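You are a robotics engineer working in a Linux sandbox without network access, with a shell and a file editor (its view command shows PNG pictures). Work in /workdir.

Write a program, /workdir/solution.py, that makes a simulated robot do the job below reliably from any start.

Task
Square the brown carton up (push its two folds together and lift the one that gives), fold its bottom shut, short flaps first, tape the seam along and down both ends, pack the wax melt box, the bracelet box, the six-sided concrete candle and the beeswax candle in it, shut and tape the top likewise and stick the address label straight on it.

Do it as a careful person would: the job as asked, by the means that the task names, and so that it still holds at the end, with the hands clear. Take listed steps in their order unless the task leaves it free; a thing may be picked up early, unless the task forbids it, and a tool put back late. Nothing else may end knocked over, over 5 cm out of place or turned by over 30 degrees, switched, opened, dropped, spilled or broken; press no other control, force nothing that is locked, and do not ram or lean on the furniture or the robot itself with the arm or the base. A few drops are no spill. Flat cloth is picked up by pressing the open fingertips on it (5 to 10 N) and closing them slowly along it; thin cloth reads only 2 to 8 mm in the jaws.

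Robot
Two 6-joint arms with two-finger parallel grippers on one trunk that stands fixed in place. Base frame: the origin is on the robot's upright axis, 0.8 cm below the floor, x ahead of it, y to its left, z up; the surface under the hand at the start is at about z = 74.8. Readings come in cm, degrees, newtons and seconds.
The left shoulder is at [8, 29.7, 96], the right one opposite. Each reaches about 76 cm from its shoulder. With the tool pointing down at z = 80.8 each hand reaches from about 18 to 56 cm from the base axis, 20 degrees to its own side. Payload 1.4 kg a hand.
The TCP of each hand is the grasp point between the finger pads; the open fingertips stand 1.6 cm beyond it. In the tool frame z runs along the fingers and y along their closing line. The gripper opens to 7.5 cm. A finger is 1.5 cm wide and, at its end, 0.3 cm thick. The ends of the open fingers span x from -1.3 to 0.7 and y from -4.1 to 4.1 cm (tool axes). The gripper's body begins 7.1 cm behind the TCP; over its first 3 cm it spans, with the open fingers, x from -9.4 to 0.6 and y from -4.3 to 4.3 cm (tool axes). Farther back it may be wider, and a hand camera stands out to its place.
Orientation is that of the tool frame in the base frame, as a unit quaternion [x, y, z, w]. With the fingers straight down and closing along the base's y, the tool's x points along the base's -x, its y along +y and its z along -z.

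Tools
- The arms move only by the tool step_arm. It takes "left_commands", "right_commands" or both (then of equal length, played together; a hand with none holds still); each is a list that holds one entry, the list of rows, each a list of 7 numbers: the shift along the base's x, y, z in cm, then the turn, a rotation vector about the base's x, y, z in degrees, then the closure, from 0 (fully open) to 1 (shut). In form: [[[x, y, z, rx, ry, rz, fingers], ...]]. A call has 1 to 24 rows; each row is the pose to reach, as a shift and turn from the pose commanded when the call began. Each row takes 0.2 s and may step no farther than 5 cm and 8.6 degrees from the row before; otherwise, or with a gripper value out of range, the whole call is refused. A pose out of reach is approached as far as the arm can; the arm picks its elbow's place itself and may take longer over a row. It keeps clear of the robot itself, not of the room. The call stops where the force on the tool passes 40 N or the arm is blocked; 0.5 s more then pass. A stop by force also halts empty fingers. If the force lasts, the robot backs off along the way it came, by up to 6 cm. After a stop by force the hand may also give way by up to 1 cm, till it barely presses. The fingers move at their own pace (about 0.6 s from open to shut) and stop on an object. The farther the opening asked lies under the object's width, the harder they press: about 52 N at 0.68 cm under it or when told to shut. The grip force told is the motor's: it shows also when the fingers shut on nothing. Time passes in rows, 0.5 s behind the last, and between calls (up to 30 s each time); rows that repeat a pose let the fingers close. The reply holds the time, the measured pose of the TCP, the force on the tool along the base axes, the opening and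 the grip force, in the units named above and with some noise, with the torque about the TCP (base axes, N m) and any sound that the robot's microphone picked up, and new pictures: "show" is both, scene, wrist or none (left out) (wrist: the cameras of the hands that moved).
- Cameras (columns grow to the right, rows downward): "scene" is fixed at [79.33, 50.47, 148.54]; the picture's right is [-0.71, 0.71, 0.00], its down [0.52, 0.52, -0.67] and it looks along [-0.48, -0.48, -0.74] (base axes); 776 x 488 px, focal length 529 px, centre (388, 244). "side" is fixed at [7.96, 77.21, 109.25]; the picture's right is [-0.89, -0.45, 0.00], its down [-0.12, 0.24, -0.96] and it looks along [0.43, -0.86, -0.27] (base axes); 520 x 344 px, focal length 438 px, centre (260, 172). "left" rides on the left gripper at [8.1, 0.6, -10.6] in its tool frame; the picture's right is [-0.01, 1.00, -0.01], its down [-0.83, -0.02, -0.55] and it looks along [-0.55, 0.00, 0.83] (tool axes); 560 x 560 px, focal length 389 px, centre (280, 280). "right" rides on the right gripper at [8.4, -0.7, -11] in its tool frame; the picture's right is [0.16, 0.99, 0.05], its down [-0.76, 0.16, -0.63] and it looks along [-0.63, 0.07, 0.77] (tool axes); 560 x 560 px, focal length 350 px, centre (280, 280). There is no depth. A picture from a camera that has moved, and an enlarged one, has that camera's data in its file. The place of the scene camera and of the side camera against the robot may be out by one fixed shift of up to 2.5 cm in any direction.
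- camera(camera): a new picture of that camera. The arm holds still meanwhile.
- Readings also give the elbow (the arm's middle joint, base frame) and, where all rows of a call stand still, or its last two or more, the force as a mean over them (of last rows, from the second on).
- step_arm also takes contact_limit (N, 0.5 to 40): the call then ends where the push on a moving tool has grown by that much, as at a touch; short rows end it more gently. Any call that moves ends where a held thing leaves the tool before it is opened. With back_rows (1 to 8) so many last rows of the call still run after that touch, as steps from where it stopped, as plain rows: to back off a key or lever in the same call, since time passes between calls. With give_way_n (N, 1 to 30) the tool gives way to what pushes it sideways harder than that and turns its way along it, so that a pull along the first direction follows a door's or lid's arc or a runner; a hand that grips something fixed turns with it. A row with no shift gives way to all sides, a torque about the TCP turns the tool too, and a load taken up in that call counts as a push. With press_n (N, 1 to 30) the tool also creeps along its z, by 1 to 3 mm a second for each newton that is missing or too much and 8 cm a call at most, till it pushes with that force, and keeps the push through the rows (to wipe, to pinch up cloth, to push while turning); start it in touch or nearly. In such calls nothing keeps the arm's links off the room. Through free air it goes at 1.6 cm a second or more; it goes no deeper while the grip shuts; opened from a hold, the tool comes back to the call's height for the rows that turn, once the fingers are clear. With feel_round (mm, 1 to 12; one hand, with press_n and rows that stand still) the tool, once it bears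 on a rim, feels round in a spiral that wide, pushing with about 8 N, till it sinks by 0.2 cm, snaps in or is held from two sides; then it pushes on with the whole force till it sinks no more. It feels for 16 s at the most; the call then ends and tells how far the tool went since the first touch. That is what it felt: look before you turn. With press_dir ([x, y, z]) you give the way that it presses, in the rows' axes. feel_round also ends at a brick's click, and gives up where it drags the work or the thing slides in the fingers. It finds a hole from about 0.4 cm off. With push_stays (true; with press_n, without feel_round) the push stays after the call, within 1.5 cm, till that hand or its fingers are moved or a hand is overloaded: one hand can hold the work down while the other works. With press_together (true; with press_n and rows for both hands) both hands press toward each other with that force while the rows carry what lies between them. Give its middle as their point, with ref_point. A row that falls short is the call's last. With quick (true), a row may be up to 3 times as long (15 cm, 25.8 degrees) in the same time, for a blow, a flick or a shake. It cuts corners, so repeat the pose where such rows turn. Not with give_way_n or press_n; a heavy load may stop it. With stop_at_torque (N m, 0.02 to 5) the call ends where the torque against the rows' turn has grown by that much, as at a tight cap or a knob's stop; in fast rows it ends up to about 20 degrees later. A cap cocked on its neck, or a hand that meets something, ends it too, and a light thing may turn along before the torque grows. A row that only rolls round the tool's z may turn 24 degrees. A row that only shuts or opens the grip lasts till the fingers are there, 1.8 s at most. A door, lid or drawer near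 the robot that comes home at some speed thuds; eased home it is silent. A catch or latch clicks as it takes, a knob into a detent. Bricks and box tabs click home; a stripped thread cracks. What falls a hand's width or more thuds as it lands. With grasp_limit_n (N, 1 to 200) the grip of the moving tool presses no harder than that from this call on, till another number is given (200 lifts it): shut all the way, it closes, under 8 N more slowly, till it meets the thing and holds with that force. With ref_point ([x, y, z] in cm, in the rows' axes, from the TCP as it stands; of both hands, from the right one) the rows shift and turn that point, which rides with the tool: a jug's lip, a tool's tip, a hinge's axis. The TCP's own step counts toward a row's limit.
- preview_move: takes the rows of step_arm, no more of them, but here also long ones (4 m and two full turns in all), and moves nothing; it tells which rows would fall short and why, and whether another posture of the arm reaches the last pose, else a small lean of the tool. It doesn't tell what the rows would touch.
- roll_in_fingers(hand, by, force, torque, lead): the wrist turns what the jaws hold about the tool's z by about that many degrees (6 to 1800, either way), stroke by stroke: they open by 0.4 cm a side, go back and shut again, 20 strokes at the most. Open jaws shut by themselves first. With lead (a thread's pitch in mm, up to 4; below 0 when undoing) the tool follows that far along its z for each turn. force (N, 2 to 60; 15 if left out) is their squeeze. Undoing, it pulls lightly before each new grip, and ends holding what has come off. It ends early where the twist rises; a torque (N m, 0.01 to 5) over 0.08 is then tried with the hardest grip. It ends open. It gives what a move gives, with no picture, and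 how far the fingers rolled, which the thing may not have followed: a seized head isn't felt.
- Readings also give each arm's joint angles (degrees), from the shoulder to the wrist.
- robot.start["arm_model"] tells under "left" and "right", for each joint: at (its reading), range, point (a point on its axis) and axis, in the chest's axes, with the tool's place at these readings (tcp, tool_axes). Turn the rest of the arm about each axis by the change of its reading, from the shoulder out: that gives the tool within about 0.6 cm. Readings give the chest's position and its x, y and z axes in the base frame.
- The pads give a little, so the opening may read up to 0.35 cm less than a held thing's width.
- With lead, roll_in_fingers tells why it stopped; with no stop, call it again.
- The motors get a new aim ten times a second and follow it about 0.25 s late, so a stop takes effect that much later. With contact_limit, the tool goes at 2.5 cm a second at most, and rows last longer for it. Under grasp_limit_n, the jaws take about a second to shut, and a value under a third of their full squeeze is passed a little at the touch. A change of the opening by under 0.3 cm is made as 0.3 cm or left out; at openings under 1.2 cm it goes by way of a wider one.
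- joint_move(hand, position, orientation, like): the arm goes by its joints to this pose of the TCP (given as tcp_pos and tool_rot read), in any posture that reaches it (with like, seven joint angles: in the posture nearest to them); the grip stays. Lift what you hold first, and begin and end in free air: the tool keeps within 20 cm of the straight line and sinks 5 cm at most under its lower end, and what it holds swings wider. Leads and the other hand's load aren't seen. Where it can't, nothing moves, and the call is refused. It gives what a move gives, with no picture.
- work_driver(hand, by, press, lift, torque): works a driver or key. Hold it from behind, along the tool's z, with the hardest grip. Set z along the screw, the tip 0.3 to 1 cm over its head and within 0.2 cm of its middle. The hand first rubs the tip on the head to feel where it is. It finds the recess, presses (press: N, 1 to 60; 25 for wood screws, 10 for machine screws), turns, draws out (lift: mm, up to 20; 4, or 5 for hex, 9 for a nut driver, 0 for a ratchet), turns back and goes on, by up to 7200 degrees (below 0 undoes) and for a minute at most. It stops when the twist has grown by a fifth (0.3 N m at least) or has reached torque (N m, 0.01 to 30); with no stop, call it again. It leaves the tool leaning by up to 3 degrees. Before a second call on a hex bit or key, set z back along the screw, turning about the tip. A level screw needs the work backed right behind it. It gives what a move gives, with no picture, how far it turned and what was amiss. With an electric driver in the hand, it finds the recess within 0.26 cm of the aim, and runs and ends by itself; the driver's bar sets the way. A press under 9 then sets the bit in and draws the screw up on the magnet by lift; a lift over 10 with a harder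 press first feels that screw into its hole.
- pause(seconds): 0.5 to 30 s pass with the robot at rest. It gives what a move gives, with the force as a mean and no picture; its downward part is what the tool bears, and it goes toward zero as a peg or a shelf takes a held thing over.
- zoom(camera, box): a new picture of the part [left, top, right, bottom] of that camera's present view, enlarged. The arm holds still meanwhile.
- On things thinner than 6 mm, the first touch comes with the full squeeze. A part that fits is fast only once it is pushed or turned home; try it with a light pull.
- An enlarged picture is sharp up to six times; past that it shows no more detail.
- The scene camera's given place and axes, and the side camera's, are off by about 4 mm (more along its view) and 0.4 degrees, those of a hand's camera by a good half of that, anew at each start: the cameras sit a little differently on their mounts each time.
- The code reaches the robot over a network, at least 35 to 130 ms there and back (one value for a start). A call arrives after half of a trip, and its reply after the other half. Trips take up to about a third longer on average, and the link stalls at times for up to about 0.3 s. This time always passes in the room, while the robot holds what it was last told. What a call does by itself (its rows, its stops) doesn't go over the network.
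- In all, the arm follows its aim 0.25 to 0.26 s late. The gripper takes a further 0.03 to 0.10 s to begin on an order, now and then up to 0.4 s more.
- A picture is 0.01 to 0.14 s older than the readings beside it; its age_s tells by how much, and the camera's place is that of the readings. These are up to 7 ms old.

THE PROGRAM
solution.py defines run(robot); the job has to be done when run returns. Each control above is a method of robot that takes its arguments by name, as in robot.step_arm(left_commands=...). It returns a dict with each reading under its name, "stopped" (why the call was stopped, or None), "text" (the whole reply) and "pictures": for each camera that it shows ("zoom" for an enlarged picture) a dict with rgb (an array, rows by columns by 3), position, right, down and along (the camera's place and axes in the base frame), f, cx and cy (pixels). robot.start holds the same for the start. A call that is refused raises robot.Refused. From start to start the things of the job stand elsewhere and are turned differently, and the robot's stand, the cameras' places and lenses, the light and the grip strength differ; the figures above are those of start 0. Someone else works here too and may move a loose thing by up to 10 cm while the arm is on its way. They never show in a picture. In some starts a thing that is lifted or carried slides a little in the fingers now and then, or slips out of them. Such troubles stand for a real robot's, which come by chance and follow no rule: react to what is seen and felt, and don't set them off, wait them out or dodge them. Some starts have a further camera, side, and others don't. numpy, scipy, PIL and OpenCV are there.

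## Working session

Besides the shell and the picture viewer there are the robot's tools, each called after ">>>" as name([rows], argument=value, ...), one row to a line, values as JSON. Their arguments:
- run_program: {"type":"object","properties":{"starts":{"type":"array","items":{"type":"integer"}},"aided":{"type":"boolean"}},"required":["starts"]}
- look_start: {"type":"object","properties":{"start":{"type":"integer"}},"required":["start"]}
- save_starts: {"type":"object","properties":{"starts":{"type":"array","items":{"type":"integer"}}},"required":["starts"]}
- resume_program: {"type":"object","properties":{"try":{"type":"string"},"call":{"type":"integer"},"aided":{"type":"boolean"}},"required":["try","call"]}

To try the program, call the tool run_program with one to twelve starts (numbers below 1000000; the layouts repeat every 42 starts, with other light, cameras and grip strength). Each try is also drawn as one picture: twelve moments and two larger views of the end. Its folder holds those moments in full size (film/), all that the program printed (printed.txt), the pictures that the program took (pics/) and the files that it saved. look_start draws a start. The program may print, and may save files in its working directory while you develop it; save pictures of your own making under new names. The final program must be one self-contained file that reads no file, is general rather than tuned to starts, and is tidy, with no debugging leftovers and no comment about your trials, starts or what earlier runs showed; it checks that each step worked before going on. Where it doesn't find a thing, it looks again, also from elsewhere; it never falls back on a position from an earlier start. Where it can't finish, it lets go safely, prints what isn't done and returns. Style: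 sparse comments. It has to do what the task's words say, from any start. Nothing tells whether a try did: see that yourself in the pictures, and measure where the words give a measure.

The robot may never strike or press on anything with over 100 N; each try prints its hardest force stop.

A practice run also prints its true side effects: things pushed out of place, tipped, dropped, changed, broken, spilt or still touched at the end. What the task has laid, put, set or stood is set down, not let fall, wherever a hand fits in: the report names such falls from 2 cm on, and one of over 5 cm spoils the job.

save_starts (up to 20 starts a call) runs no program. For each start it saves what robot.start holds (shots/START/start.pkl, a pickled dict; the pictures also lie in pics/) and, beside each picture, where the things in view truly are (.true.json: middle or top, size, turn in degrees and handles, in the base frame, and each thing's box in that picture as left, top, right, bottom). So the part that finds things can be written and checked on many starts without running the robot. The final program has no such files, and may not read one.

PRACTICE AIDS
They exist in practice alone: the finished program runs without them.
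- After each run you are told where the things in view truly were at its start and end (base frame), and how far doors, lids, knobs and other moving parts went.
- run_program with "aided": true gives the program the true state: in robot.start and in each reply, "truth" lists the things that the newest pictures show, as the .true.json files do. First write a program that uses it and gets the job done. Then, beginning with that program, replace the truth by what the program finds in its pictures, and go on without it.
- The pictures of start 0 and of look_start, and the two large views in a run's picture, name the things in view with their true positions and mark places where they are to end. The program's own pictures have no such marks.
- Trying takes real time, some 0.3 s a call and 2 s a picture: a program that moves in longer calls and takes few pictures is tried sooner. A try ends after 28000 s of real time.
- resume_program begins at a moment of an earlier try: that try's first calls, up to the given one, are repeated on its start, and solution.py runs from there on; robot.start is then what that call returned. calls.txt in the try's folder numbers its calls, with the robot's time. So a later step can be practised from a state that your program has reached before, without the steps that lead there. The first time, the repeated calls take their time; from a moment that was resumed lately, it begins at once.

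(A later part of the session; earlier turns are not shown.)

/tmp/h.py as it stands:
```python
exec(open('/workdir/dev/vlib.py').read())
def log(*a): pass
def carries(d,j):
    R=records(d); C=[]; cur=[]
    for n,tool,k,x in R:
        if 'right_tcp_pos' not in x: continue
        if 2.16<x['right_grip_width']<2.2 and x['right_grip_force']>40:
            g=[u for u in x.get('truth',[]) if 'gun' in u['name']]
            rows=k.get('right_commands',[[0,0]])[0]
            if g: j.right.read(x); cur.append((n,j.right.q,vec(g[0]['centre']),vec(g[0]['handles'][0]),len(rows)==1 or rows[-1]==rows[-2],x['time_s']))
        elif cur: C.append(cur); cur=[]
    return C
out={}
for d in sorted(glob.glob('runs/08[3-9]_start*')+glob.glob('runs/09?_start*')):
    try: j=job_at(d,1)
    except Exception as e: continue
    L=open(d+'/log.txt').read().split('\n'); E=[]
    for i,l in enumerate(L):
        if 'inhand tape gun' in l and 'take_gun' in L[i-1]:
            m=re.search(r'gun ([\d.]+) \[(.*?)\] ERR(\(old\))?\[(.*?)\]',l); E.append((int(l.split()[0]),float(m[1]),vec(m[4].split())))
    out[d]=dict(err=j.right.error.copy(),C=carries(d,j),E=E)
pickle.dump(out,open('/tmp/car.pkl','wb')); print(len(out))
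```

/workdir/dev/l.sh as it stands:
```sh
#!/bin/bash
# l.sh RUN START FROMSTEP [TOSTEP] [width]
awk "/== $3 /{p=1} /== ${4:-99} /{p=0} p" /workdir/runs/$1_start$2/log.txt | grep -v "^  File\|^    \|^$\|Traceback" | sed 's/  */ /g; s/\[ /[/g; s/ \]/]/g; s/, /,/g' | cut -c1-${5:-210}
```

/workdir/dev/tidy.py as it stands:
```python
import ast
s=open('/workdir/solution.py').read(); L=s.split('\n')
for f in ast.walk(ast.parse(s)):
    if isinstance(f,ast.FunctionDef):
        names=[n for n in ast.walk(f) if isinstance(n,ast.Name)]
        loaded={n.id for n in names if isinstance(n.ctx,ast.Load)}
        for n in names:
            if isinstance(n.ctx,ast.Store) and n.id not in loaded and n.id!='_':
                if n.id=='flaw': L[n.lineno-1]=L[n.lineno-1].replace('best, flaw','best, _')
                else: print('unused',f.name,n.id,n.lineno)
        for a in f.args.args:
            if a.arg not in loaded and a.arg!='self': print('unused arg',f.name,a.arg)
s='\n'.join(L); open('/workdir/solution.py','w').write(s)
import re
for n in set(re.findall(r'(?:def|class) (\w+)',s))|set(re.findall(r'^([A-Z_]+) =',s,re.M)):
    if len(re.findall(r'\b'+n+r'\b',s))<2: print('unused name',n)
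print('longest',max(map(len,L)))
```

```bash
cd /workdir && dev/l.sh 093 156 6 8 170 | grep -vE "roll:|roller \[-?[0-9]\.|roller \[-1" | head -60
```

```text
221 462s == 6 take_gun
222 465s look:852 R[39.1 -47.4 88.8] F[-3 2 2] w0.00 m12 C[43.4,4.1,87.5] y-148 t90 w90/90 B96,97,91,90 T-,-,-,2 
224 465s see tape gun 0.69 [48.23 -44.23 77.69 315.02 0. 0. 1.] ERR[-0.1 -0. 0.2] -1
225 470s pick:1236 R[43.1 -42.1 81.3] F[0 -1 3] w4.99 m20 C[43.4,4.1,87.5] y-148 t90 w90/90 B96,97,91,90 T-,-,-,2 
226 470s see tape gun 0.63 [48.52 -44.02 77.69 314.99 0. 0. 1.] ERR[0.2 0.2 0.2] -1
226 470s see tape gun 0.67 [48.48 -44.14 77.69 314.83 0. 0. 1.] ERR[0.2 0.1 0.2] -1
227 473s pick:1242 R[43.6 -42. 75.9] F[1 0 3] w4.99 m18 C[43.4,4.1,87.5] y-148 t90 w90/90 B96,97,91,90 T-,-,-,2 
227 473s down 0.05928958537705853
228 473s see tape gun 0.43 [48.41 -43.96 77.69 316. 0. 0. 1.] ERR[0.1 0.2 0.2] 0
229 475s pick:1248 R[43.9 -42. 81.8] F[1 0 -4] w4.99 m21 C[43.4,4.1,87.5] y-148 t90 w90/90 B96,97,91,90 T-,-,-,2 
230 478s look:852 R[40.5 -42.8 87.2] F[0 0 -4] w4.99 m23 C[43.4,4.1,87.5] y-148 t90 w90/90 B96,97,91,90 T-,-,-,2 
232 478s see tape gun 0.67 [48.37 -44.3 77.69 315.26 0. 0. 1.] ERR[0.1 -0.1 0.2] -1
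233 482s pick:1236 R[43.5 -42. 81.3] F[0 1 4] w4.99 m20 C[43.4,4.1,87.5] y-148 t90 w90/90 B96,97,91,90 T-,-,-,2 
234 482s see tape gun 0.64 [48.63 -44.23 77.69 315.11 0. 0. 1.] ERR[0.3 -0. 0.2] -1
235 485s pick:1242 R[43.7 -42. 75.9] F[-1 0 3] w4.99 m18 C[43.4,4.1,87.5] y-148 t90 w90/90 B96,97,91,90 T-,-,-,2 
235 485s down 0.03973861523010669
236 486s take:1205 R[43.8 -42. 75.9] F[-3 -1 5] w2.18 m18 C[43.4,4.1,87.5] y-148 t90 w90/90 B96,97,91,90 T-,-,-,2 
237 488s pick:1248 R[44.1 -42.3 82.] F[1 -1 -9] w2.15 m21 C[43.4,4.1,87.5] y-148 t90 w90/90 B96,97,91,90 T-,-,-,2 
239 488s inhand tape gun 0.34 [-0.3 -0.1 -2.9 -0.1 1.7 2.3] ERR[1. -0.5 0.3] -45
240 490s put:1280 R[44.4 -42.2 83.8] F[0 -2 -10] w2.15 m23 C[43.4,4.1,87.5] y-148 t90 w90/90 B96,97,91,90 T-,-,-,2 
242 490s inhand tape gun 0.36 [-0.2 -0. 0.2 0.1 5.2 -0.4] ERR[0.8 -0.1 0.2] -44
243 493s put:1282 R[44.4 -42.3 78.9] F[0 0 0] w2.15 m16 C[43.4,4.1,87.5] y-148 t90 w90/90 B96,97,91,90 T-,-,-,2 
244 495s release:1216 R[45.6 -42.8 79.9] F[2 0 -1] w5.04 m16 C[43.4,4.2,87.5] y-148 t90 w90/90 B96,97,91,90 T-,-,-,2 
245 496s put:1284 R[44.3 -42.5 84.1] F[0 -1 -4] w5.04 m18 C[43.4,4.2,87.5] y-148 t90 w90/90 B96,97,91,90 T-,-,-,2 
246 499s look:852 R[42.6 -41.3 86.9] F[-5 4 -1] w5.04 m20 C[43.4,4.2,87.5] y-148 t90 w90/90 B96,97,91,90 T-,-,-,2 
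248 499s see tape gun 0.69 [48.16 -44.34 77.69 309.97 0. 0. 1.] ERR[0.1 -0. 0.2] -1
249 502s pick:1236 R[43.3 -41.6 81.2] F[3 0 1] w5.04 m22 C[43.4,4.2,87.5] y-148 t90 w90/90 B96,97,91,90 T-,-,-,2 
250 502s see tape gun 0.62 [48.4 -44.12 77.69 309.71 0. 0. 1.] ERR[0.3 0.2 0.2] -1
250 502s see tape gun 0.65 [48.4 -44.26 77.69 309.72 0. 0. 1.] ERR[0.3 0. 0.2] -1
251 506s pick:1242 R[43.6 -41.6 75.8] F[-4 0 3] w5.04 m20 C[43.4,4.2,87.5] y-148 t90 w90/90 B96,97,91,90 T-,-,-,2 
251 506s down -0.07072120982313379
252 506s see tape gun 0.42 [48.32 -44.06 77.69 310.76 0. 0. 1.] ERR[0.2 0.2 0.2] -0
253 508s pick:1248 R[43.9 -41.7 81.7] F[1 -1 -4] w5.04 m23 C[43.4,4.2,87.5] y-148 t90 w90/90 B96,97,91,90 T-,-,-,2 
254 510s look:852 R[39.9 -41.9 89.] F[-4 2 -1] w5.04 m29 C[43.4,4.2,87.5] y-148 t90 w90/90 B96,97,91,90 T-,-,-,2 
256 510s see tape gun 0.68 [48.2 -44.21 77.69 309.94 0. 0. 1.] ERR[0.1 0.1 0.2] -1
257 513s pick:1236 R[43.1 -41.4 81.] F[4 0 -1] w5.04 m22 C[43.4,4.2,87.5] y-148 t90 w90/90 B96,97,91,90 T-,-,-,2 
258 513s see tape gun 0.64 [48.43 -44.2 77.69 309.81 0. 0. 1.] ERR[0.3 0.1 0.2] -1
259 516s pick:1242 R[43.7 -41.6 75.9] F[0 0 4] w5.04 m20 C[43.4,4.2,87.5] y-148 t90 w90/90 B96,97,91,90 T-,-,-,2 
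259 516s down 0.0265954379871971
260 518s take:1205 R[43.7 -41.7 75.9] F[-2 0 3] w2.18 m20 C[43.4,4.2,87.5] y-148 t90 w90/90 B96,97,91,90 T-,-,-,2 
261 519s pick:1248 R[44. -41.5 81.9] F[0 0 -7] w2.18 m24 C[43.4,4.1,87.5] y-148 t90 w90/90 B96,97,91,90 T-,-,-,2 
263 519s inhand tape gun 0.65 [-0.4 -0.1 0.2 0. -0. -1.2] ERR[-0. 0.1 0.5] -40
265 529s take_gun:1915 R[47.4 -0.6 110.8] F[-12 -1 -8] w2.18 m17 C[43.4,4.2,87.5] y-148 t90 w90/90 B96,97,91,90 T-,-,-,2 
267 529s inhand tape gun 0.5 [-0.3 0.1 -0.1 -0.1 1.6 0.2] ERR[0.1 -0.2 0.5] -34
268 530s == 7 tape
269 530s seam 0.61 [-0.03 0.38 0.]
270 532s roller [14.4 0.4 3.1] 37 true [14.3 0.4 2.6] 37 1 90 f [1 0 -1] [0. -0. 0.]
271 533s roller [14.3 0.4 -0.8] 45 true [14.1 0.3 -1.3] 45 -7 90 f [3 1 -3] [-0. -0.1 0.]
272 535s roller [14.3 0.2 -3.7] 53 true [14. 0.1 -4.2] 53 -12 91 f [2 1 -3] [-0. 0. 0.]
273 536s run_tape:1954 L[47. -5.9 91.9] F[-2 -2 30] w0.00 m24 C[43.4,4.2,87.5] y-148 t90 w90/90 B96,97,91,90 T-,-,-,1 
274 538s roller [12.2 0.6 -4.8] 59 true [12.5 0.2 -4.9] 58 -13 91 f [-5 1 -2] [-0.3 -0.1 0.]
275 540s roller [11.7 -0.1 -3.4] 58 true [12.1 0.3 -3.6] 56 -12 91 f [-6 1 -1] [-0.6 0.2 0.]
276 541s roller [11.6 -0.1 -1.6] 55 true [12.1 0.4 -1.7] 53 -9 90 f [-6 2 -1] [-0.6 0.5 0.]
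276 541s stretch [True] riprip
277 543s roller [11. 0.9 0.6] 52 true [11.3 1. 0.4] 51 -3 92 f [-5 0 -1] [-0.6 -0.4 0.]
278 545s roller [10.2 0.4 1.3] 50 true [10.4 0.6 1.1] 49 1 92 f [-4 0 -2] [-0.6 -0.9 0.]
282 552s run_tape:1959 L[46.8 -4.6 94.5] F[4 -4 -4] w0.00 m24 gap0.6 C[43.3,4.4,87.5] y-148 t90 w90/90 B96,96,91,91 T-,-,4,- 
283 555s run_tape:1960 L[43.9 1.3 93.] F[0 0 14] w0.00 m27 gap2.3 C[43.3,4.3,87.5] y-148 t90 w90/90 B96,96,91,91 T-,-,4,- 
289 568s stretch [True,True] ripripripriprip
290 572s run_tape:1962 L[44.1 2.1 92.3] F[-2 2 25] w0.00 m30 C[43.5,4.0,87.5] y-148 t90 w90/90 B96,96,91,91 T-,-,0,- 
```

>>> resume_program(try="092_start153", call=213, aided=true)

```text
start 153: the program ran to its end; ended at 555 s after 65 calls; force stops 0; side effects: none; picture: runs/094_start153/film.png
truly, at the start (base frame, cm): brown carton middle [38.3, 5.1, 74.2], turned -98.0 degrees; wax melt box middle [57.2, -0.5, 75.3], turned 13.0 degrees; brown carton inside top [33.6, 5.7, 81.8], turned -98.0 degrees; bracelet box middle [50.2, 20.3, 75.5], turned -119.0 degrees; six-sided concrete candle middle [38.5, 39.3, 76.3], turned 176.0 degrees; beeswax candle middle [37.9, 28.3, 78.1], turned -151.0 degrees; address label middle [44.6, -47.2, 81.5], turned -96.0 degrees; brown carton back bottom flap middle [27.2, -8.5, 75.1], turned to 0.0 degrees (shut 90.0, open 0.0); brown carton back wall middle [36.3, -9.8, 75.1], turned to 178.0 degrees (shut 90.0, open 0.0); brown carton front bottom flap middle [29.3, 6.3, 74.2], turned to 0.0 degrees (shut 90.0, open 0.0); brown carton left bottom flap middle [30.0, 9.2, 74.8], turned to 0.0 degrees (shut 90.0, open 0.0); brown carton back top flap middle [45.3, -11.0, 75.1], turned to 0.0 degrees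 (shut 90.0, open 0.0); brown carton left wall middle [38.7, 8.1, 74.8], turned to 2.0 degrees (shut 90.0, open 0.0); brown carton front top flap middle [47.4, 3.8, 74.2], turned to 0.0 degrees (shut 90.0, open 0.0); brown carton left top flap middle [47.4, 6.9, 74.8], turned to 0.0 degrees (shut 90.0, open 0.0); red tape gun middle [38.7, -32.0, 76.9], turned 9.0 degrees
truly, at the end (base frame, cm): brown carton middle [47.3, 4.3, 86.9], turned -144.0 degrees; wax melt box middle [54.0, 43.4, 75.3], turned 90.0 degrees; brown carton inside top [51.8, -1.9, 91.6], turned -144.0 degrees; bracelet box middle [58.0, 30.0, 75.5], turned -90.0 degrees; six-sided concrete candle middle [38.5, 39.3, 76.3], turned 176.0 degrees; beeswax candle middle [30.2, 45.9, 78.1], turned -135.0 degrees; address label middle [44.6, -47.2, 81.5], turned -96.0 degrees; brown carton right bottom flap middle [46.2, -6.0, 91.2], turned to 99.1 degrees (shut 90.0, open 0.0); brown carton front bottom flap middle [49.5, 1.2, 92.1], turned to 90.9 degrees (shut 90.0, open 0.0); brown carton back bottom flap middle [54.1, -5.1, 92.1], turned to 90.9 degrees (shut 90.0, open 0.0); brown carton right wall middle [43.2, -8.2, 86.9], turned to 89.8 degrees (shut 90.0, open 0.0); brown carton left bottom flap middle [57.4, 2.1, 91.2], turned to 99.0 degrees (shut 90.0, open 0.0); brown carton back wall middle [56.3, -8.2, 86.9], turned to 90.2 degrees (shut 90.0, open 0.0); brown carton left wall middle [60.5, 4.3, 86.9], turned to 89.8 degrees (shut 90.0, open 0.0); brown carton right top flap middle [43.1, -8.2, 78.1], turned to -0.0 degrees (shut 90.0, open 0.0); brown carton front top flap middle [47.3, 4.3, 77.7], turned to 0.9 degrees (shut 90.0, open 0.0)
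truly, parts that move: brown carton back bottom flap turns from 90 (shut) to 0 (open) degrees: 0 at the start, -12.9 to 91.2 on the way, 90.9 at the end; brown carton back wall turns from 90 (shut) to 0 (open) degrees: 178 at the start, 48.2 to 178 on the way, 90.2 at the end; brown carton front bottom flap turns from 90 (shut) to 0 (open) degrees: 0 at the start, -1.5 to 91 on the way, 90.9 at the end; brown carton left bottom flap turns from 90 (shut) to 0 (open) degrees: 0 at the start, 0 to 151.9 on the way, 99 at the end; brown carton back top flap turns from 90 (shut) to 0 (open) degrees: 0 at the start, -0.3 to 10.5 on the way, 4.4 at the end; brown carton left wall turns from 90 (shut) to 0 (open) degrees: 2 at the start, 2 to 131.8 on the way, 89.8 at the end; brown carton front top flap turns from 90 (shut) to 0 (open) degrees: 0 at the start, -1.4 to 6.1 on the way, 0.9 at the end; brown carton left top flap turns from 90 (shut) to 0 (open) degrees: 0 at the start, 0 to 2.5 on the way, 1.2 at the end
cpu 9 s, 238 MB
```

```bash
cd /workdir; ls; ls src dev; wc -l src/*.py; cat dev/b.sh
```

```text
__pycache__
dev
pics
runs
shots
solution.py
src
start0
tools_m.py
view
dev:
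b.sh
base0.py
e1.py
e10.py
e11.py
e12.py
e13.py
e14.py
e15.py
e16.py
e17.py
e18.py
e19.py
e2.py
e20.py
e21.py
e22.py
e3.py
e4.py
e5.py
e6.py
e7.py
e8.py
e9.py
ed.py
ends.py
f.sh
flap.py
geo.py
gunhand.py
gunset.py
h.py
kin.py
l.sh
lab.py
lane.py
lay.py
lg.py
m1.py
m2.py
mk.sh
near.py
ortho.py
p1.py
p2.py
p3.py
roll.py
s.sh
s2.sh
slide.py
t.sh
t1.py
t2.py
t3.py
t4.py
t5.py
t6.py
t7.py
t8.py
tabs.py
tidy.py
tr.py
v.py
vlib.py
x1.py
x_fric.py

src:
a_geo.py
b_vis.py
c_models.py
d_rig.py
e_survey.py
f_goods.py
g_carton.py
h_tape.py
i_pack.py
y_run.py
   148 src/a_geo.py
   268 src/b_vis.py
   102 src/c_models.py
   336 src/d_rig.py
   274 src/e_survey.py
   265 src/f_goods.py
   469 src/g_carton.py
   227 src/h_tape.py
   257 src/i_pack.py
   103 src/y_run.py
  2449 total
#!/bin/bash
# b.sh LAST : dev build; b.sh final : clean build
cd /workdir; cat src/[a-z]_*.py > solution.py
if [ "$1" = final ]; then sed -i '/^ *log(.*)$/d' solution.py; python3 dev/tidy.py; else cat dev/h.py $2 >> solution.py; echo "LAST = ${1:-99}" >> solution.py; fi
python3 -m py_compile solution.py; python3 -m pyflakes solution.py 2>/dev/null | grep -v "imported but\|redefinition"; wc -l solution.py
```

```bash
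cd /workdir; cp -r src /tmp/src_094; dev/b.sh final; sed -n 1,520p solution.py
```

```text
unused arg pillar_parts _
unused arg see views
longest 133
2420 solution.py
"""Sets up, packs, tapes and labels a folding carton with two arms. Units: cm, degrees, N."""
import re
from collections import namedtuple
from contextlib import suppress
from functools import partial

import cv2
import numpy as np
from scipy.optimize import least_squares
from scipy.sparse.csgraph import shortest_path
from scipy.spatial import KDTree
from scipy.spatial.distance import cdist
from scipy.spatial.transform import Rotation

X, Y, Z = np.eye(3)
ZERO = np.zeros(3)
norm = np.linalg.norm


class Failed(Exception):
    """A step did not work out."""


# ---------------------------------------------------------------- geometry

def vec(*values):
    return np.array(values if len(values) > 1 else values[0], float)


def unit(v):
    return v / norm(v, axis=-1, keepdims=True)


def dot(a, b):
    return (a * b).sum(-1)


def cos(angle):
    return np.cos(np.radians(angle))


def sin(angle):
    return np.sin(np.radians(angle))


def wrap(angle, period=360):
    return (angle + period / 2) % period - period / 2


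def toward(angle):
    return np.stack([cos(angle), sin(angle), 0 * cos(angle)], -1)


def heading(v):
    return np.degrees(np.arctan2(v[..., 1], v[..., 0]))


def turn(rotvec):
    return Rotation.from_rotvec(rotvec.reshape(-1, 3), degrees=True).as_matrix().reshape(*rotvec.shape, 3)


def turn_of(R):
    return Rotation.from_matrix(R).as_rotvec(degrees=True)


def spin(angle):
    return turn(np.multiply.outer(angle, Z))


def frame(z, y):
    z, y = np.broadcast_arrays(unit(z), y)
    y = unit(y - z * dot(y, z)[..., None])
    return np.stack([np.cross(y, z), y, z], -1)


def leaning(tilt, direction, roll):
    """Fingers down, then swung by tilt toward direction; the camera trails the roll heading."""
    return turn(vec(tilt)[..., None] * toward(direction - 90)) @ spin(roll) @ frame(-Z, Y)


def grid(*axes):
    return [values.ravel() for values in np.meshgrid(*map(vec, axes))]


# ---------------------------------------------------------------- arm model

TIP = 1.6 * Z
UPPER_ARM, FOREARM, FOREARM_BEND = 26.4, np.hypot(24.5, 6), np.degrees(np.arctan2(6, 24.5))
JOINT_LOW, JOINT_HIGH = vec(-110, -42, 28, -85, 5, -115), vec(100, 115, 152, 85, 175, 115)
JOINT_STIFFNESS = vec(280, 200, 200, 14, 14, 11) * np.radians(100)


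def shoulder(side):
    return vec(6, 30 * side, 96)


def inverse(side, p, R):
    """Joint angles for one or many poses; beyond the arm's reach the elbow's angle goes on falling."""
    x, y, z, _ = np.broadcast_arrays(R[..., 0], R[..., 1], R[..., 2], p)
    wrist = p - 4.4 * x - 16.63 * z - shoulder(side)
    swing = heading(wrist)
    out, across = toward(swing), toward(swing + 90)
    pitch = (np.degrees(np.arctan2(dot(z, out), z[..., 2])) + 45) % 360 - 45
    up = np.cross(sin(pitch)[..., None] * out + cos(pitch)[..., None] * Z, across)
    reach, rise = dot(wrist, out) - 2 - 7.4 * sin(pitch), wrist[..., 2] - 7.4 * cos(pitch)
    straight = (reach ** 2 + rise ** 2 - UPPER_ARM ** 2 - FOREARM ** 2) / (2 * UPPER_ARM * FOREARM)
    bend = np.degrees(np.arccos(np.clip(straight, -1, 1))) - 30 * np.maximum(straight - 1, 0)
    lift = np.degrees(np.arctan2(reach, rise) - np.arctan2(FOREARM * sin(bend), UPPER_ARM + FOREARM * cos(bend)))
    elbow = bend + FOREARM_BEND
    return np.stack([-side * swing, lift, elbow, pitch - lift - elbow,
                     90 + side * np.degrees(np.arcsin(np.clip(dot(z, across), -1, 1))),
                     -side * np.degrees(np.arctan2(dot(y, up), -dot(x, up)))], -1)


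def margin(q):
    """How many degrees the joints stay from their ends."""
    return np.minimum(q - JOINT_LOW, JOINT_HIGH - q).min(-1)


def skeleton(side, q):
    """The TCP, the tool's orientation, and the wrist motor, knuckle, elbow and root of the arm."""
    out, across = toward(-side * q[..., 0]), toward(90 - side * q[..., 0])
    lift, bend, flex, yaw, roll = (q[..., i, None] for i in range(1, 6))
    pitch, yaw, roll = lift + bend + flex, side * (yaw - 90), -side * roll

    def along(angle):
        return sin(angle) * out + cos(angle) * Z

    root = shoulder(side) + 2 * out
    elbow = root + UPPER_ARM * along(lift)
    knuckle = elbow + FOREARM * along(lift + bend - FOREARM_BEND)
    wrist, up = knuckle + 7.4 * along(pitch), along(pitch - 90)
    z, level = along(pitch) * cos(yaw) + across * sin(yaw), across * cos(yaw) - along(pitch) * sin(yaw)
    x, y = level * sin(roll) - up * cos(roll), level * cos(roll) + up * sin(roll)
    return wrist + 4.4 * x + 16.63 * z, np.stack([x, y, z], -1), (wrist + 4.5 * up, knuckle, elbow, root)


def hand_balls(opening):
    """Spheres (x, y, z, radius) in the tool frame that cover the fingers, body and camera."""
    balls = [(x, side * (opening / 2 + r), z, r)
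             for side in (-1, 1)
             for z, back, r in ((1.3, -1.1, .25), (0, -2.1, .5), (-1.5, -3, .75), (-3, -4.4, 1), (-4.6, -7, 1.15))
             for x in np.linspace(back, .6 - r, 2 + int(-back / 2))]
    balls += [(x, y, -6.7, 1.5) for x in (-8.4, -5.9, -3.4, -.9)
              for y in np.linspace(-1, 1, 4) * max(2.7, opening / 2 + 1.2)]
    balls += [(-4.4, 0, z, 2.9) for z in (-10, -13, -16, -19)]
    balls += [(x, 0, -12, .6) for x in (0, 2, 4, 6)] + [(8.5, 0, -11.5, 1.9)]
    return vec(balls)


# ---------------------------------------------------------------- shapes
# A shape is a list of convex prisms, each given as its two rings of corners.

def prism(ring, rise):
    return np.stack([ring, ring + rise])


def block(corner, a, b, c):
    return prism(vec(corner, corner + a, corner + a + b, corner + b), c)


def cuboid(x0, x1, y0, y1, z0, z1):
    return block(vec(x0, y0, z0), (x1 - x0) * X, (y1 - y0) * Y, (z1 - z0) * Z)


def column(x, y, radius, z0, z1, sides=20):
    return prism(vec(x, y, z0) + radius * toward(np.arange(sides) * 360 / sides), (z1 - z0) * Z)


def placed(shape, origin, R):
    return [solid @ R.T + origin for solid in shape]


def planes(solid):
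    """Outward normals and offsets of the side faces, then of both ends."""
    low, high = solid
    sides = np.roll(low, -1, 0) - low
    end = np.cross(sides[0], sides[1])
    normals = unit(np.vstack([np.cross(sides, high - low), end, end]))
    anchors = np.vstack([low, low[0], high[0]])
    normals *= np.sign(dot(normals, anchors - solid.mean((0, 1))))[:, None]
    return normals, dot(normals, anchors)


def hidden(points, eye, shape):
    rays = eye - points
    covered = np.zeros(len(points), bool)
    for solid in shape:
        normals, offsets = planes(solid)
        rate = rays @ normals.T + 1e-12
        t = (offsets - .02 - points @ normals.T) / rate
        covered |= np.where(rate < 0, t, 0).max(1) < np.where(rate > 0, t, 1).min(1)
    return covered


def clearance(centres, radii, shape, most=4.):
    """The gap between each set of spheres and a shape, as far as it is under the most."""
    gaps = np.full(centres.shape[:-1], most + 9)
    for solid in shape:
        low, high = solid.min((0, 1)), solid.max((0, 1))
        near = (abs(centres - (low + high) / 2) - (high - low) / 2).max(-1) < radii + most
        if near.any():
            normals, offsets = planes(solid)
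            beyond = centres[near] @ normals.T - offsets
            side, end = beyond[:, :-2].max(1), beyond[:, -2:].max(1)
            gaps[near] = np.minimum(gaps[near], np.where(np.minimum(side, end) > 0, np.hypot(side, end), beyond.max(1)))
    return np.minimum((gaps - radii).min(-1), most)


def corners(shape):
    return np.vstack([solid.reshape(-1, 3) for solid in shape])


def outline(shape, eye, spacing, screens=()):
    """Samples on the edges seen from the eye, as corner, corner and fraction between them."""
    pairs, base = [], 0
    for solid in shape:
        n = solid.shape[1]
        normals, offsets = planes(solid)
        seen = normals @ eye > offsets
        sides, before = seen[:n], np.roll(seen[:n], 1)
        k = base + np.arange(n)
        ring = np.c_[k, np.roll(k, -1)]
        pairs.append(ring[sides | seen[n + 1]] + n)
        if norm(solid[1, 0] - solid[0, 0]) > .1:
            pairs += [ring[sides | seen[n]], np.c_[k, k + n][sides ^ before if n > 8 else sides | before]]
        base += 2 * n
    i, j = np.vstack(pairs).T
    V = corners(shape)
    counts = np.round(norm(V[i] - V[j], axis=1) / spacing + .1).astype(int)
    t = np.concatenate([(np.arange(n) + .5) / max(n, 1) for n in counts])[:, None]
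    i, j = np.repeat(i, counts), np.repeat(j, counts)
    keep = ~hidden(V[i] + t * (V[j] - V[i]), eye, [*shape, *screens])
    return i[keep], j[keep], t[keep]


# ---------------------------------------------------------------- pictures

BINS = 16
Fit = namedtuple('Fit', 'evidence x places')


def edge_maps(rgb):
    """Strength (0 to 1) of straight edges at each pixel, for each direction."""
    r, g, b = cv2.split(cv2.GaussianBlur(np.log(rgb.astype(np.float32) + 12), (0, 0), .8))
    image = cv2.merge([(r + g + b) / 3, 1.5 * (r - g), g - b])
    dx, dy = (cv2.Sobel(image, -1, *order, scale=1 / 8) for order in ((1, 0), (0, 1)))
    v, u = np.mgrid[-5:6, -5:6]
    maps = []
    for angle in np.arange(BINS) * 180 / BINS:
        c, s = float(cos(angle)), float(sin(angle))
        line = np.maximum(0, 1 - abs(v * c - u * s)) * (abs(u * c + v * s) < 5.6)
        across = cv2.filter2D(dy * c - dx * s, -1, line / line.sum())
        sharp = across * (across - cv2.GaussianBlur(across, (0, 0), 2.5))
        maps.append(cv2.transform(sharp, np.ones((1, 3), np.float32)))
    maps = np.maximum(maps, 0)
    grain = 8 * float(np.median(maps[:, ::8, ::8])) + 3e-5
    peak = cv2.dilate(maps.max(0), np.ones((3, 3)))
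    return maps / (.93 * peak + .07 * cv2.dilate(peak, np.ones((9, 9))) + grain)


def twisted(place, twist):
    return place[0] + twist[:3], turn(twist[3:]) @ place[1]


class View:
    """A picture with its camera's place, which is uncertain by a twist (shift, turn) of the given spread."""

    def __init__(self, picture, place, spread, balls):
        self.rgb, self.f = picture['rgb'], picture['f']
        self.centre = vec(picture['cx'], picture['cy']) - .5
        self.spread, self.blurred = spread, {}
        self.put(place)
        free = np.zeros(self.rgb.shape[:2], np.uint8)
        free[3:-3, 3:-3] = 1
        for centres, radii in balls:
            for d, radius in zip((centres - self.eye) @ self.R, radii):
                if d[2] > radius / 2 + .5:
                    u, v = np.clip(self.centre + self.f * d[:2] / d[2], -9999, 9999).astype(int)
                    cv2.circle(free, (int(u), int(v)), int(self.f * radius / d[2]), 0, -1)
        self.free = free > 0
        self.edges = np.uint8(255 * edge_maps(self.rgb)) * free

    def put(self, place):
        self.place = self.eye, self.R = place

    def twist(self, twist):
        self.eye, self.R = twisted(self.place, twist)

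    def project(self, points):
        d = (points - self.eye) @ self.R
        return self.centre + self.f * d[..., :2] / np.maximum(d[..., 2:], 1)

    def scale(self, point):
        return self.f / max(norm(point - self.eye), 1)

    def index(self, pixels):
        rows, columns = self.rgb.shape[:2]
        return (np.clip(pixels[..., 1] + .5, 0, rows - 1).astype(int),
                np.clip(pixels[..., 0] + .5, 0, columns - 1).astype(int))

    def strokes(self, points, directions):
        """Pixel, normal and direction bin of short pieces of edge."""
        pixels = self.project(points)
        angle = heading(self.project(points + .1 * unit(directions)) - pixels)
        return pixels, toward(angle + 90)[..., :2], np.round(angle * BINS / 180).astype(int) % BINS

    def samples(self, shape, screens=(), pixels=9):
        spacing = max(pixels / self.scale(shape[0].mean((0, 1))), .4)
        return outline(shape, self.eye, spacing, screens)

    def rough_support(self, shape, shifts, step):
        """Tolerant edge evidence for the shape under each of many shifts."""
        V = corners(shape)
        if not self.free[self.index(self.project(V[::3] + shifts[::7, None]))].any():
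            return np.zeros(len(shifts))
        i, j, t = self.samples(shape, pixels=14)
        points = V[i] + t * (V[j] - V[i])
        bins = self.strokes(points, V[j] - V[i])[2]
        cell = int(np.clip(step * self.scale(V.mean(0)) / 3 + 1, 2, 6))
        if cell not in self.blurred:
            size = (3 * cell - 1 | 1,) * 2
            maps = vec([cv2.blur(cv2.dilate(e, np.ones(size)), size)[::cell, ::cell] for e in self.edges]) / 255
            self.blurred[cell] = np.float16((maps - .7 * maps.mean(0) - .1) * self.free[::cell, ::cell])
        rows, columns = self.index(self.project(points + shifts[:, None]) + (cell - 1) / 2)
        return self.blurred[cell][bins, rows // cell, columns // cell].sum(1, float)

    def support(self, shape, screens=()):
        """Edge strength found on each visible piece of the shape's outline."""
        i, j, t = self.samples(shape, screens)
        V = corners(shape)
        pixels, normals, bins = self.strokes(V[i] + t * (V[j] - V[i]), V[j] - V[i])
        near = pixels[:, None] + normals[:, None] * np.linspace(-1.2, 1.2, 3)[:, None]
        return self.edges[(bins[:, None], *self.index(near))].max(1, initial=0)[self.free[self.index(pixels)]] / 255

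    def pulls(self, V, dV, samples, window):
        """Weighted equations that draw an outline to the edges within about window cm of it."""
        i, j, t = samples
        points = V[i] + t * (V[j] - V[i])
        pixels, normals, bins = self.strokes(points, V[j] - V[i])
        scale = self.scale(V.mean(0))
        width = max(window * scale, 1.3)
        steps = np.arange(-int(2.5 * width), int(2.5 * width) + 1)
        near = self.index(pixels[:, None] + normals[:, None] * steps[:, None])
        votes = (self.edges[(bins[:, None], *near)] / 255) ** 2 * np.exp(-.5 * (steps / width) ** 2)
        mass = votes.sum(1) + 1e-9
        offset = votes @ steps / mass
        weight = np.sqrt(mass / (mass + .4) * self.free[self.index(pixels)]) / np.hypot(.25 * scale, width)
        slope = np.stack([dot(self.project(points + .01 * e) - pixels, normals) * 100 for e in np.eye(3)], -1)
        by_shape = dot(dV[:, i] + t * (dV[:, j] - dV[:, i]), slope).T
        by_twist = -np.c_[slope, np.radians(np.cross(points - self.eye, slope))]
        return by_shape * weight[:, None], by_twist * weight[:, None], offset * weight


def evidence(shape, views, screens=(), unseen=0.):
    """Mean edge strength on the outline, drawn toward a set value where little of it is in view."""
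    support = np.concatenate([view.support(shape, screens) for view in views])
    return (support.sum() + 10 * unseen) / (len(support) + 10)


def search(model, guess, reach, yaws, views, step=1., count=4):
    """The best few placements (x, y and yaw) of a model within reach of the guess."""
    tiles = np.ceil(np.broadcast_to(reach, 2) / 7).astype(int)
    half = reach / tiles
    shifts = vec([(x, y, 0) for x in np.arange(-half[0], half[0], step) for y in np.arange(-half[1], half[1], step)])
    found = []
    for tile in np.ndindex(*tiles):
        for yaw in yaws:
            x = vec(guess)
            x[:2] += (2 * vec(tile) + 1 - tiles) * half + step / 2
            x[3] += yaw
            shape = model(x)
            scores = sum(view.rough_support(shape, shifts, step) for view in views)
            x[:3] += shifts[scores.argmax()]
            found.append((scores.max(), x))
    for view in views:
        view.blurred.clear()
    best = []
    for _, x in sorted(found, key=lambda item: -item[0]):
        if len(best) < count and all(norm(x[:2] - other[:2]) > 2 * step or abs(x[3] - other[3]) > 25 for other in best):
            best.append(x)
    return best


def fit(model, guess, spread, views, window=1., screens=(), slack=1.):
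    """Refines a model's parameters together with the places of the cameras."""
    free = np.diag(vec(spread))[np.flatnonzero(spread)]
    n = len(free)
    state = np.zeros(n + 6 * len(views))
    for width in np.geomspace(window, .1, 5):
        x = guess + state[:n] @ free
        shape = model(x)
        V = corners(shape)
        dV = vec([100 * (corners(model(x + .01 * d)) - V) for d in free]).reshape(n, len(V), 3)
        samples = [view.samples(shape, screens) for view in views]
        for _ in range(3):
            H, g = np.eye(len(state)), -state
            for k, view in enumerate(views):
                by_shape, by_twist, offsets = view.pulls(V, dV, samples[k], width)
                J = np.zeros((len(offsets), len(state)))
                J[:, :n], J[:, n + 6 * k:n + 6 * k + 6] = by_shape, by_twist * view.spread * slack
                H, g = H + J.T @ J, g + J.T @ offsets
            change = np.linalg.solve(H, g)
            state += change
            V = V + np.tensordot(change[:n], dV, 1)
            for view, twist in zip(views, state[n:].reshape(-1, 6)):
                view.twist(view.spread * slack * twist)
    x = guess + state[:n] @ free
    result = Fit(evidence(model(x), views, screens), x, [(view.eye, view.R) for view in views])
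    for view in views:
        view.put(view.place)
    return result


def best_fit(model, guesses, spread, views, **options):
    return max((fit(model, x, spread, views, **options) for x in guesses), key=lambda found: found.evidence)


# ---------------------------------------------------------------- the things

LONG, SHORT, TALL, FLAP, BOARD = 21., 15., 10.6, 7.5, .35
FLAT = 2.1
TABLE_DEPTH, TABLE_WIDTH = 69.5, 119.5
ROLLER, ROLLER_RADIUS = vec(14.15, -5.05, 0), 1.2


def carton_panels(corner, upper, lower):
    """The carton about its middle; flap angles go round from the +y wall, counter-clockwise."""
    skew = toward(corner) * SHORT / 2
    ring = vec(LONG / 2 * X + skew, -LONG / 2 * X + skew, -LONG / 2 * X - skew, LONG / 2 * X - skew)
    shape = []
    for k in range(4):
        start, run = ring[k], ring[(k + 1) % 4] - ring[k]
        along = unit(run)
        inward = np.cross(Z, along)
        rim = TALL / 2 - BOARD * (k % 2)
        shape.append(block(start - rim * Z, run, 2 * rim * Z, -BOARD * inward))
        for up, angle in ((Z, upper[k]), (-Z, lower[k])):
            out, normal = up * cos(angle) + inward * sin(angle), up * sin(angle) - inward * cos(angle)
            shape.append(block(start + rim * up + .25 * along, run - .5 * along, FLAP * out, BOARD * normal))
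    return shape


def upright(shape, x):
    """Every model starts with the parameters x, y, z and yaw."""
    return placed(shape, x[:3], spin(x[3]))


def attitude(x):
    return Rotation.from_euler('ZYX', x[3:6], degrees=True).as_matrix()


def rigid(parts, x):
    """Goes on with pitch, roll and scale."""
    return placed(parts, x[:3], attitude(x) * x[6])


def lying_carton(x):
    """By the wall that it lies on, heading from the left fold to the right one, and its corner angle."""
    middle = BOARD * Z + SHORT / 2 * vec(cos(x[4]), 0, sin(x[4]))
    return upright(placed(carton_panels(x[4], [0] * 4, [0] * 4), middle, turn(90 * X)), x)


def rim_height(x):
    return TALL + FLAP * cos(x[9]) + BOARD * sin(x[9])


def standing_carton(x):
    """Goes on with the corner angle, the four upper flaps and the lower ones."""
    return upright(carton_panels(x[4], x[5:9], [x[9]] * 4), x[:4] + vec(0, 0, rim_height(x) - TALL / 2, 0))


def tumbled(points, pitch):
    """Points about the middle of the walls, when the carton has rolled by the pitch from standing bottom up."""
    return points @ turn(-pitch * Y) + np.interp(abs(pitch), (0, 90, 180), (TALL / 2 + FLAP, LONG / 2 + BOARD, TALL / 2 + BOARD)) * Z


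def tumbling_carton(x):
    return upright([tumbled(solid, x[4]) for solid in carton_panels(90, [90] * 4, [0] * 4)], x)


def label_shape(x):
    return upright([cuboid(-5.7, 5.7, -3.8, 3.8, -.03, 0), cuboid(4.25, 5.7, -3.8, 3.8, 0, .01)], x)


def feeder_shape(x):
    return upright([cuboid(-2.4, 8.3, -5.87, 5.87, -7.4, -.25)], x) + label_shape(x)


def table_shape(x):
    return upright([cuboid(0, TABLE_DEPTH, -TABLE_WIDTH / 2, TABLE_WIDTH / 2, -.05, 0)], x)


def furniture_shape(x):
    """The table, and the room that the instruction card at its back may take."""
    return upright([cuboid(0, TABLE_DEPTH, -TABLE_WIDTH / 2, TABLE_WIDTH / 2, -20, 0),
                    prism(vec([45, -40, 0], [68, -40, 0], [68, -40, 29], [58, -40, 29]), 80 * Y)], x)


def box_parts(length, width, height):
    a, b = length / 2, width / 2
    return [cuboid(-a, a, -b, b, 0, height), cuboid(-.88 * a, .88 * a, -.82 * b, .82 * b, height, height + .01)]


def hex_parts(length, width, height):
    return [column(0, 0, length / 2, 0, height, 6), column(0, 0, .415 * width, height, height + .01, 6)]


def pillar_parts(_, width, height):
    return [column(0, 0, width / 2, 0, height, 16)]


GUN_PARTS = [column(3.7, .87, 5.36, -2.45, 2.35, 24), column(3.7, .87, 3.68, 2.4, 2.45, 20),
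             column(3.7, .87, 1.5, 2.7, 2.75, 10), column(*ROLLER[:2], ROLLER_RADIUS, -2.4, 2.5, 10),
             cuboid(-15.1, -2.3, -2.9, -.92, -1.58, 1.25)]
SIDE_PLATE = prism(vec((-3.55, 2.1, -2.9), (-3.55, -3.4, -2.9), (15.45, -4.9, -2.9), (6.85, 2.1, -2.9)), .2 * Z)
HANDLE_END = prism(vec([vec(-14.87, -1.9 + .55 * np.sign(cos(a)), 1.05 * np.sign(sin(a))) + .45 * vec(0, cos(a), sin(a))
                        for a in np.add.outer(range(0, 360, 90), (1, 45, 89)).flat]), -.09 * X)
```

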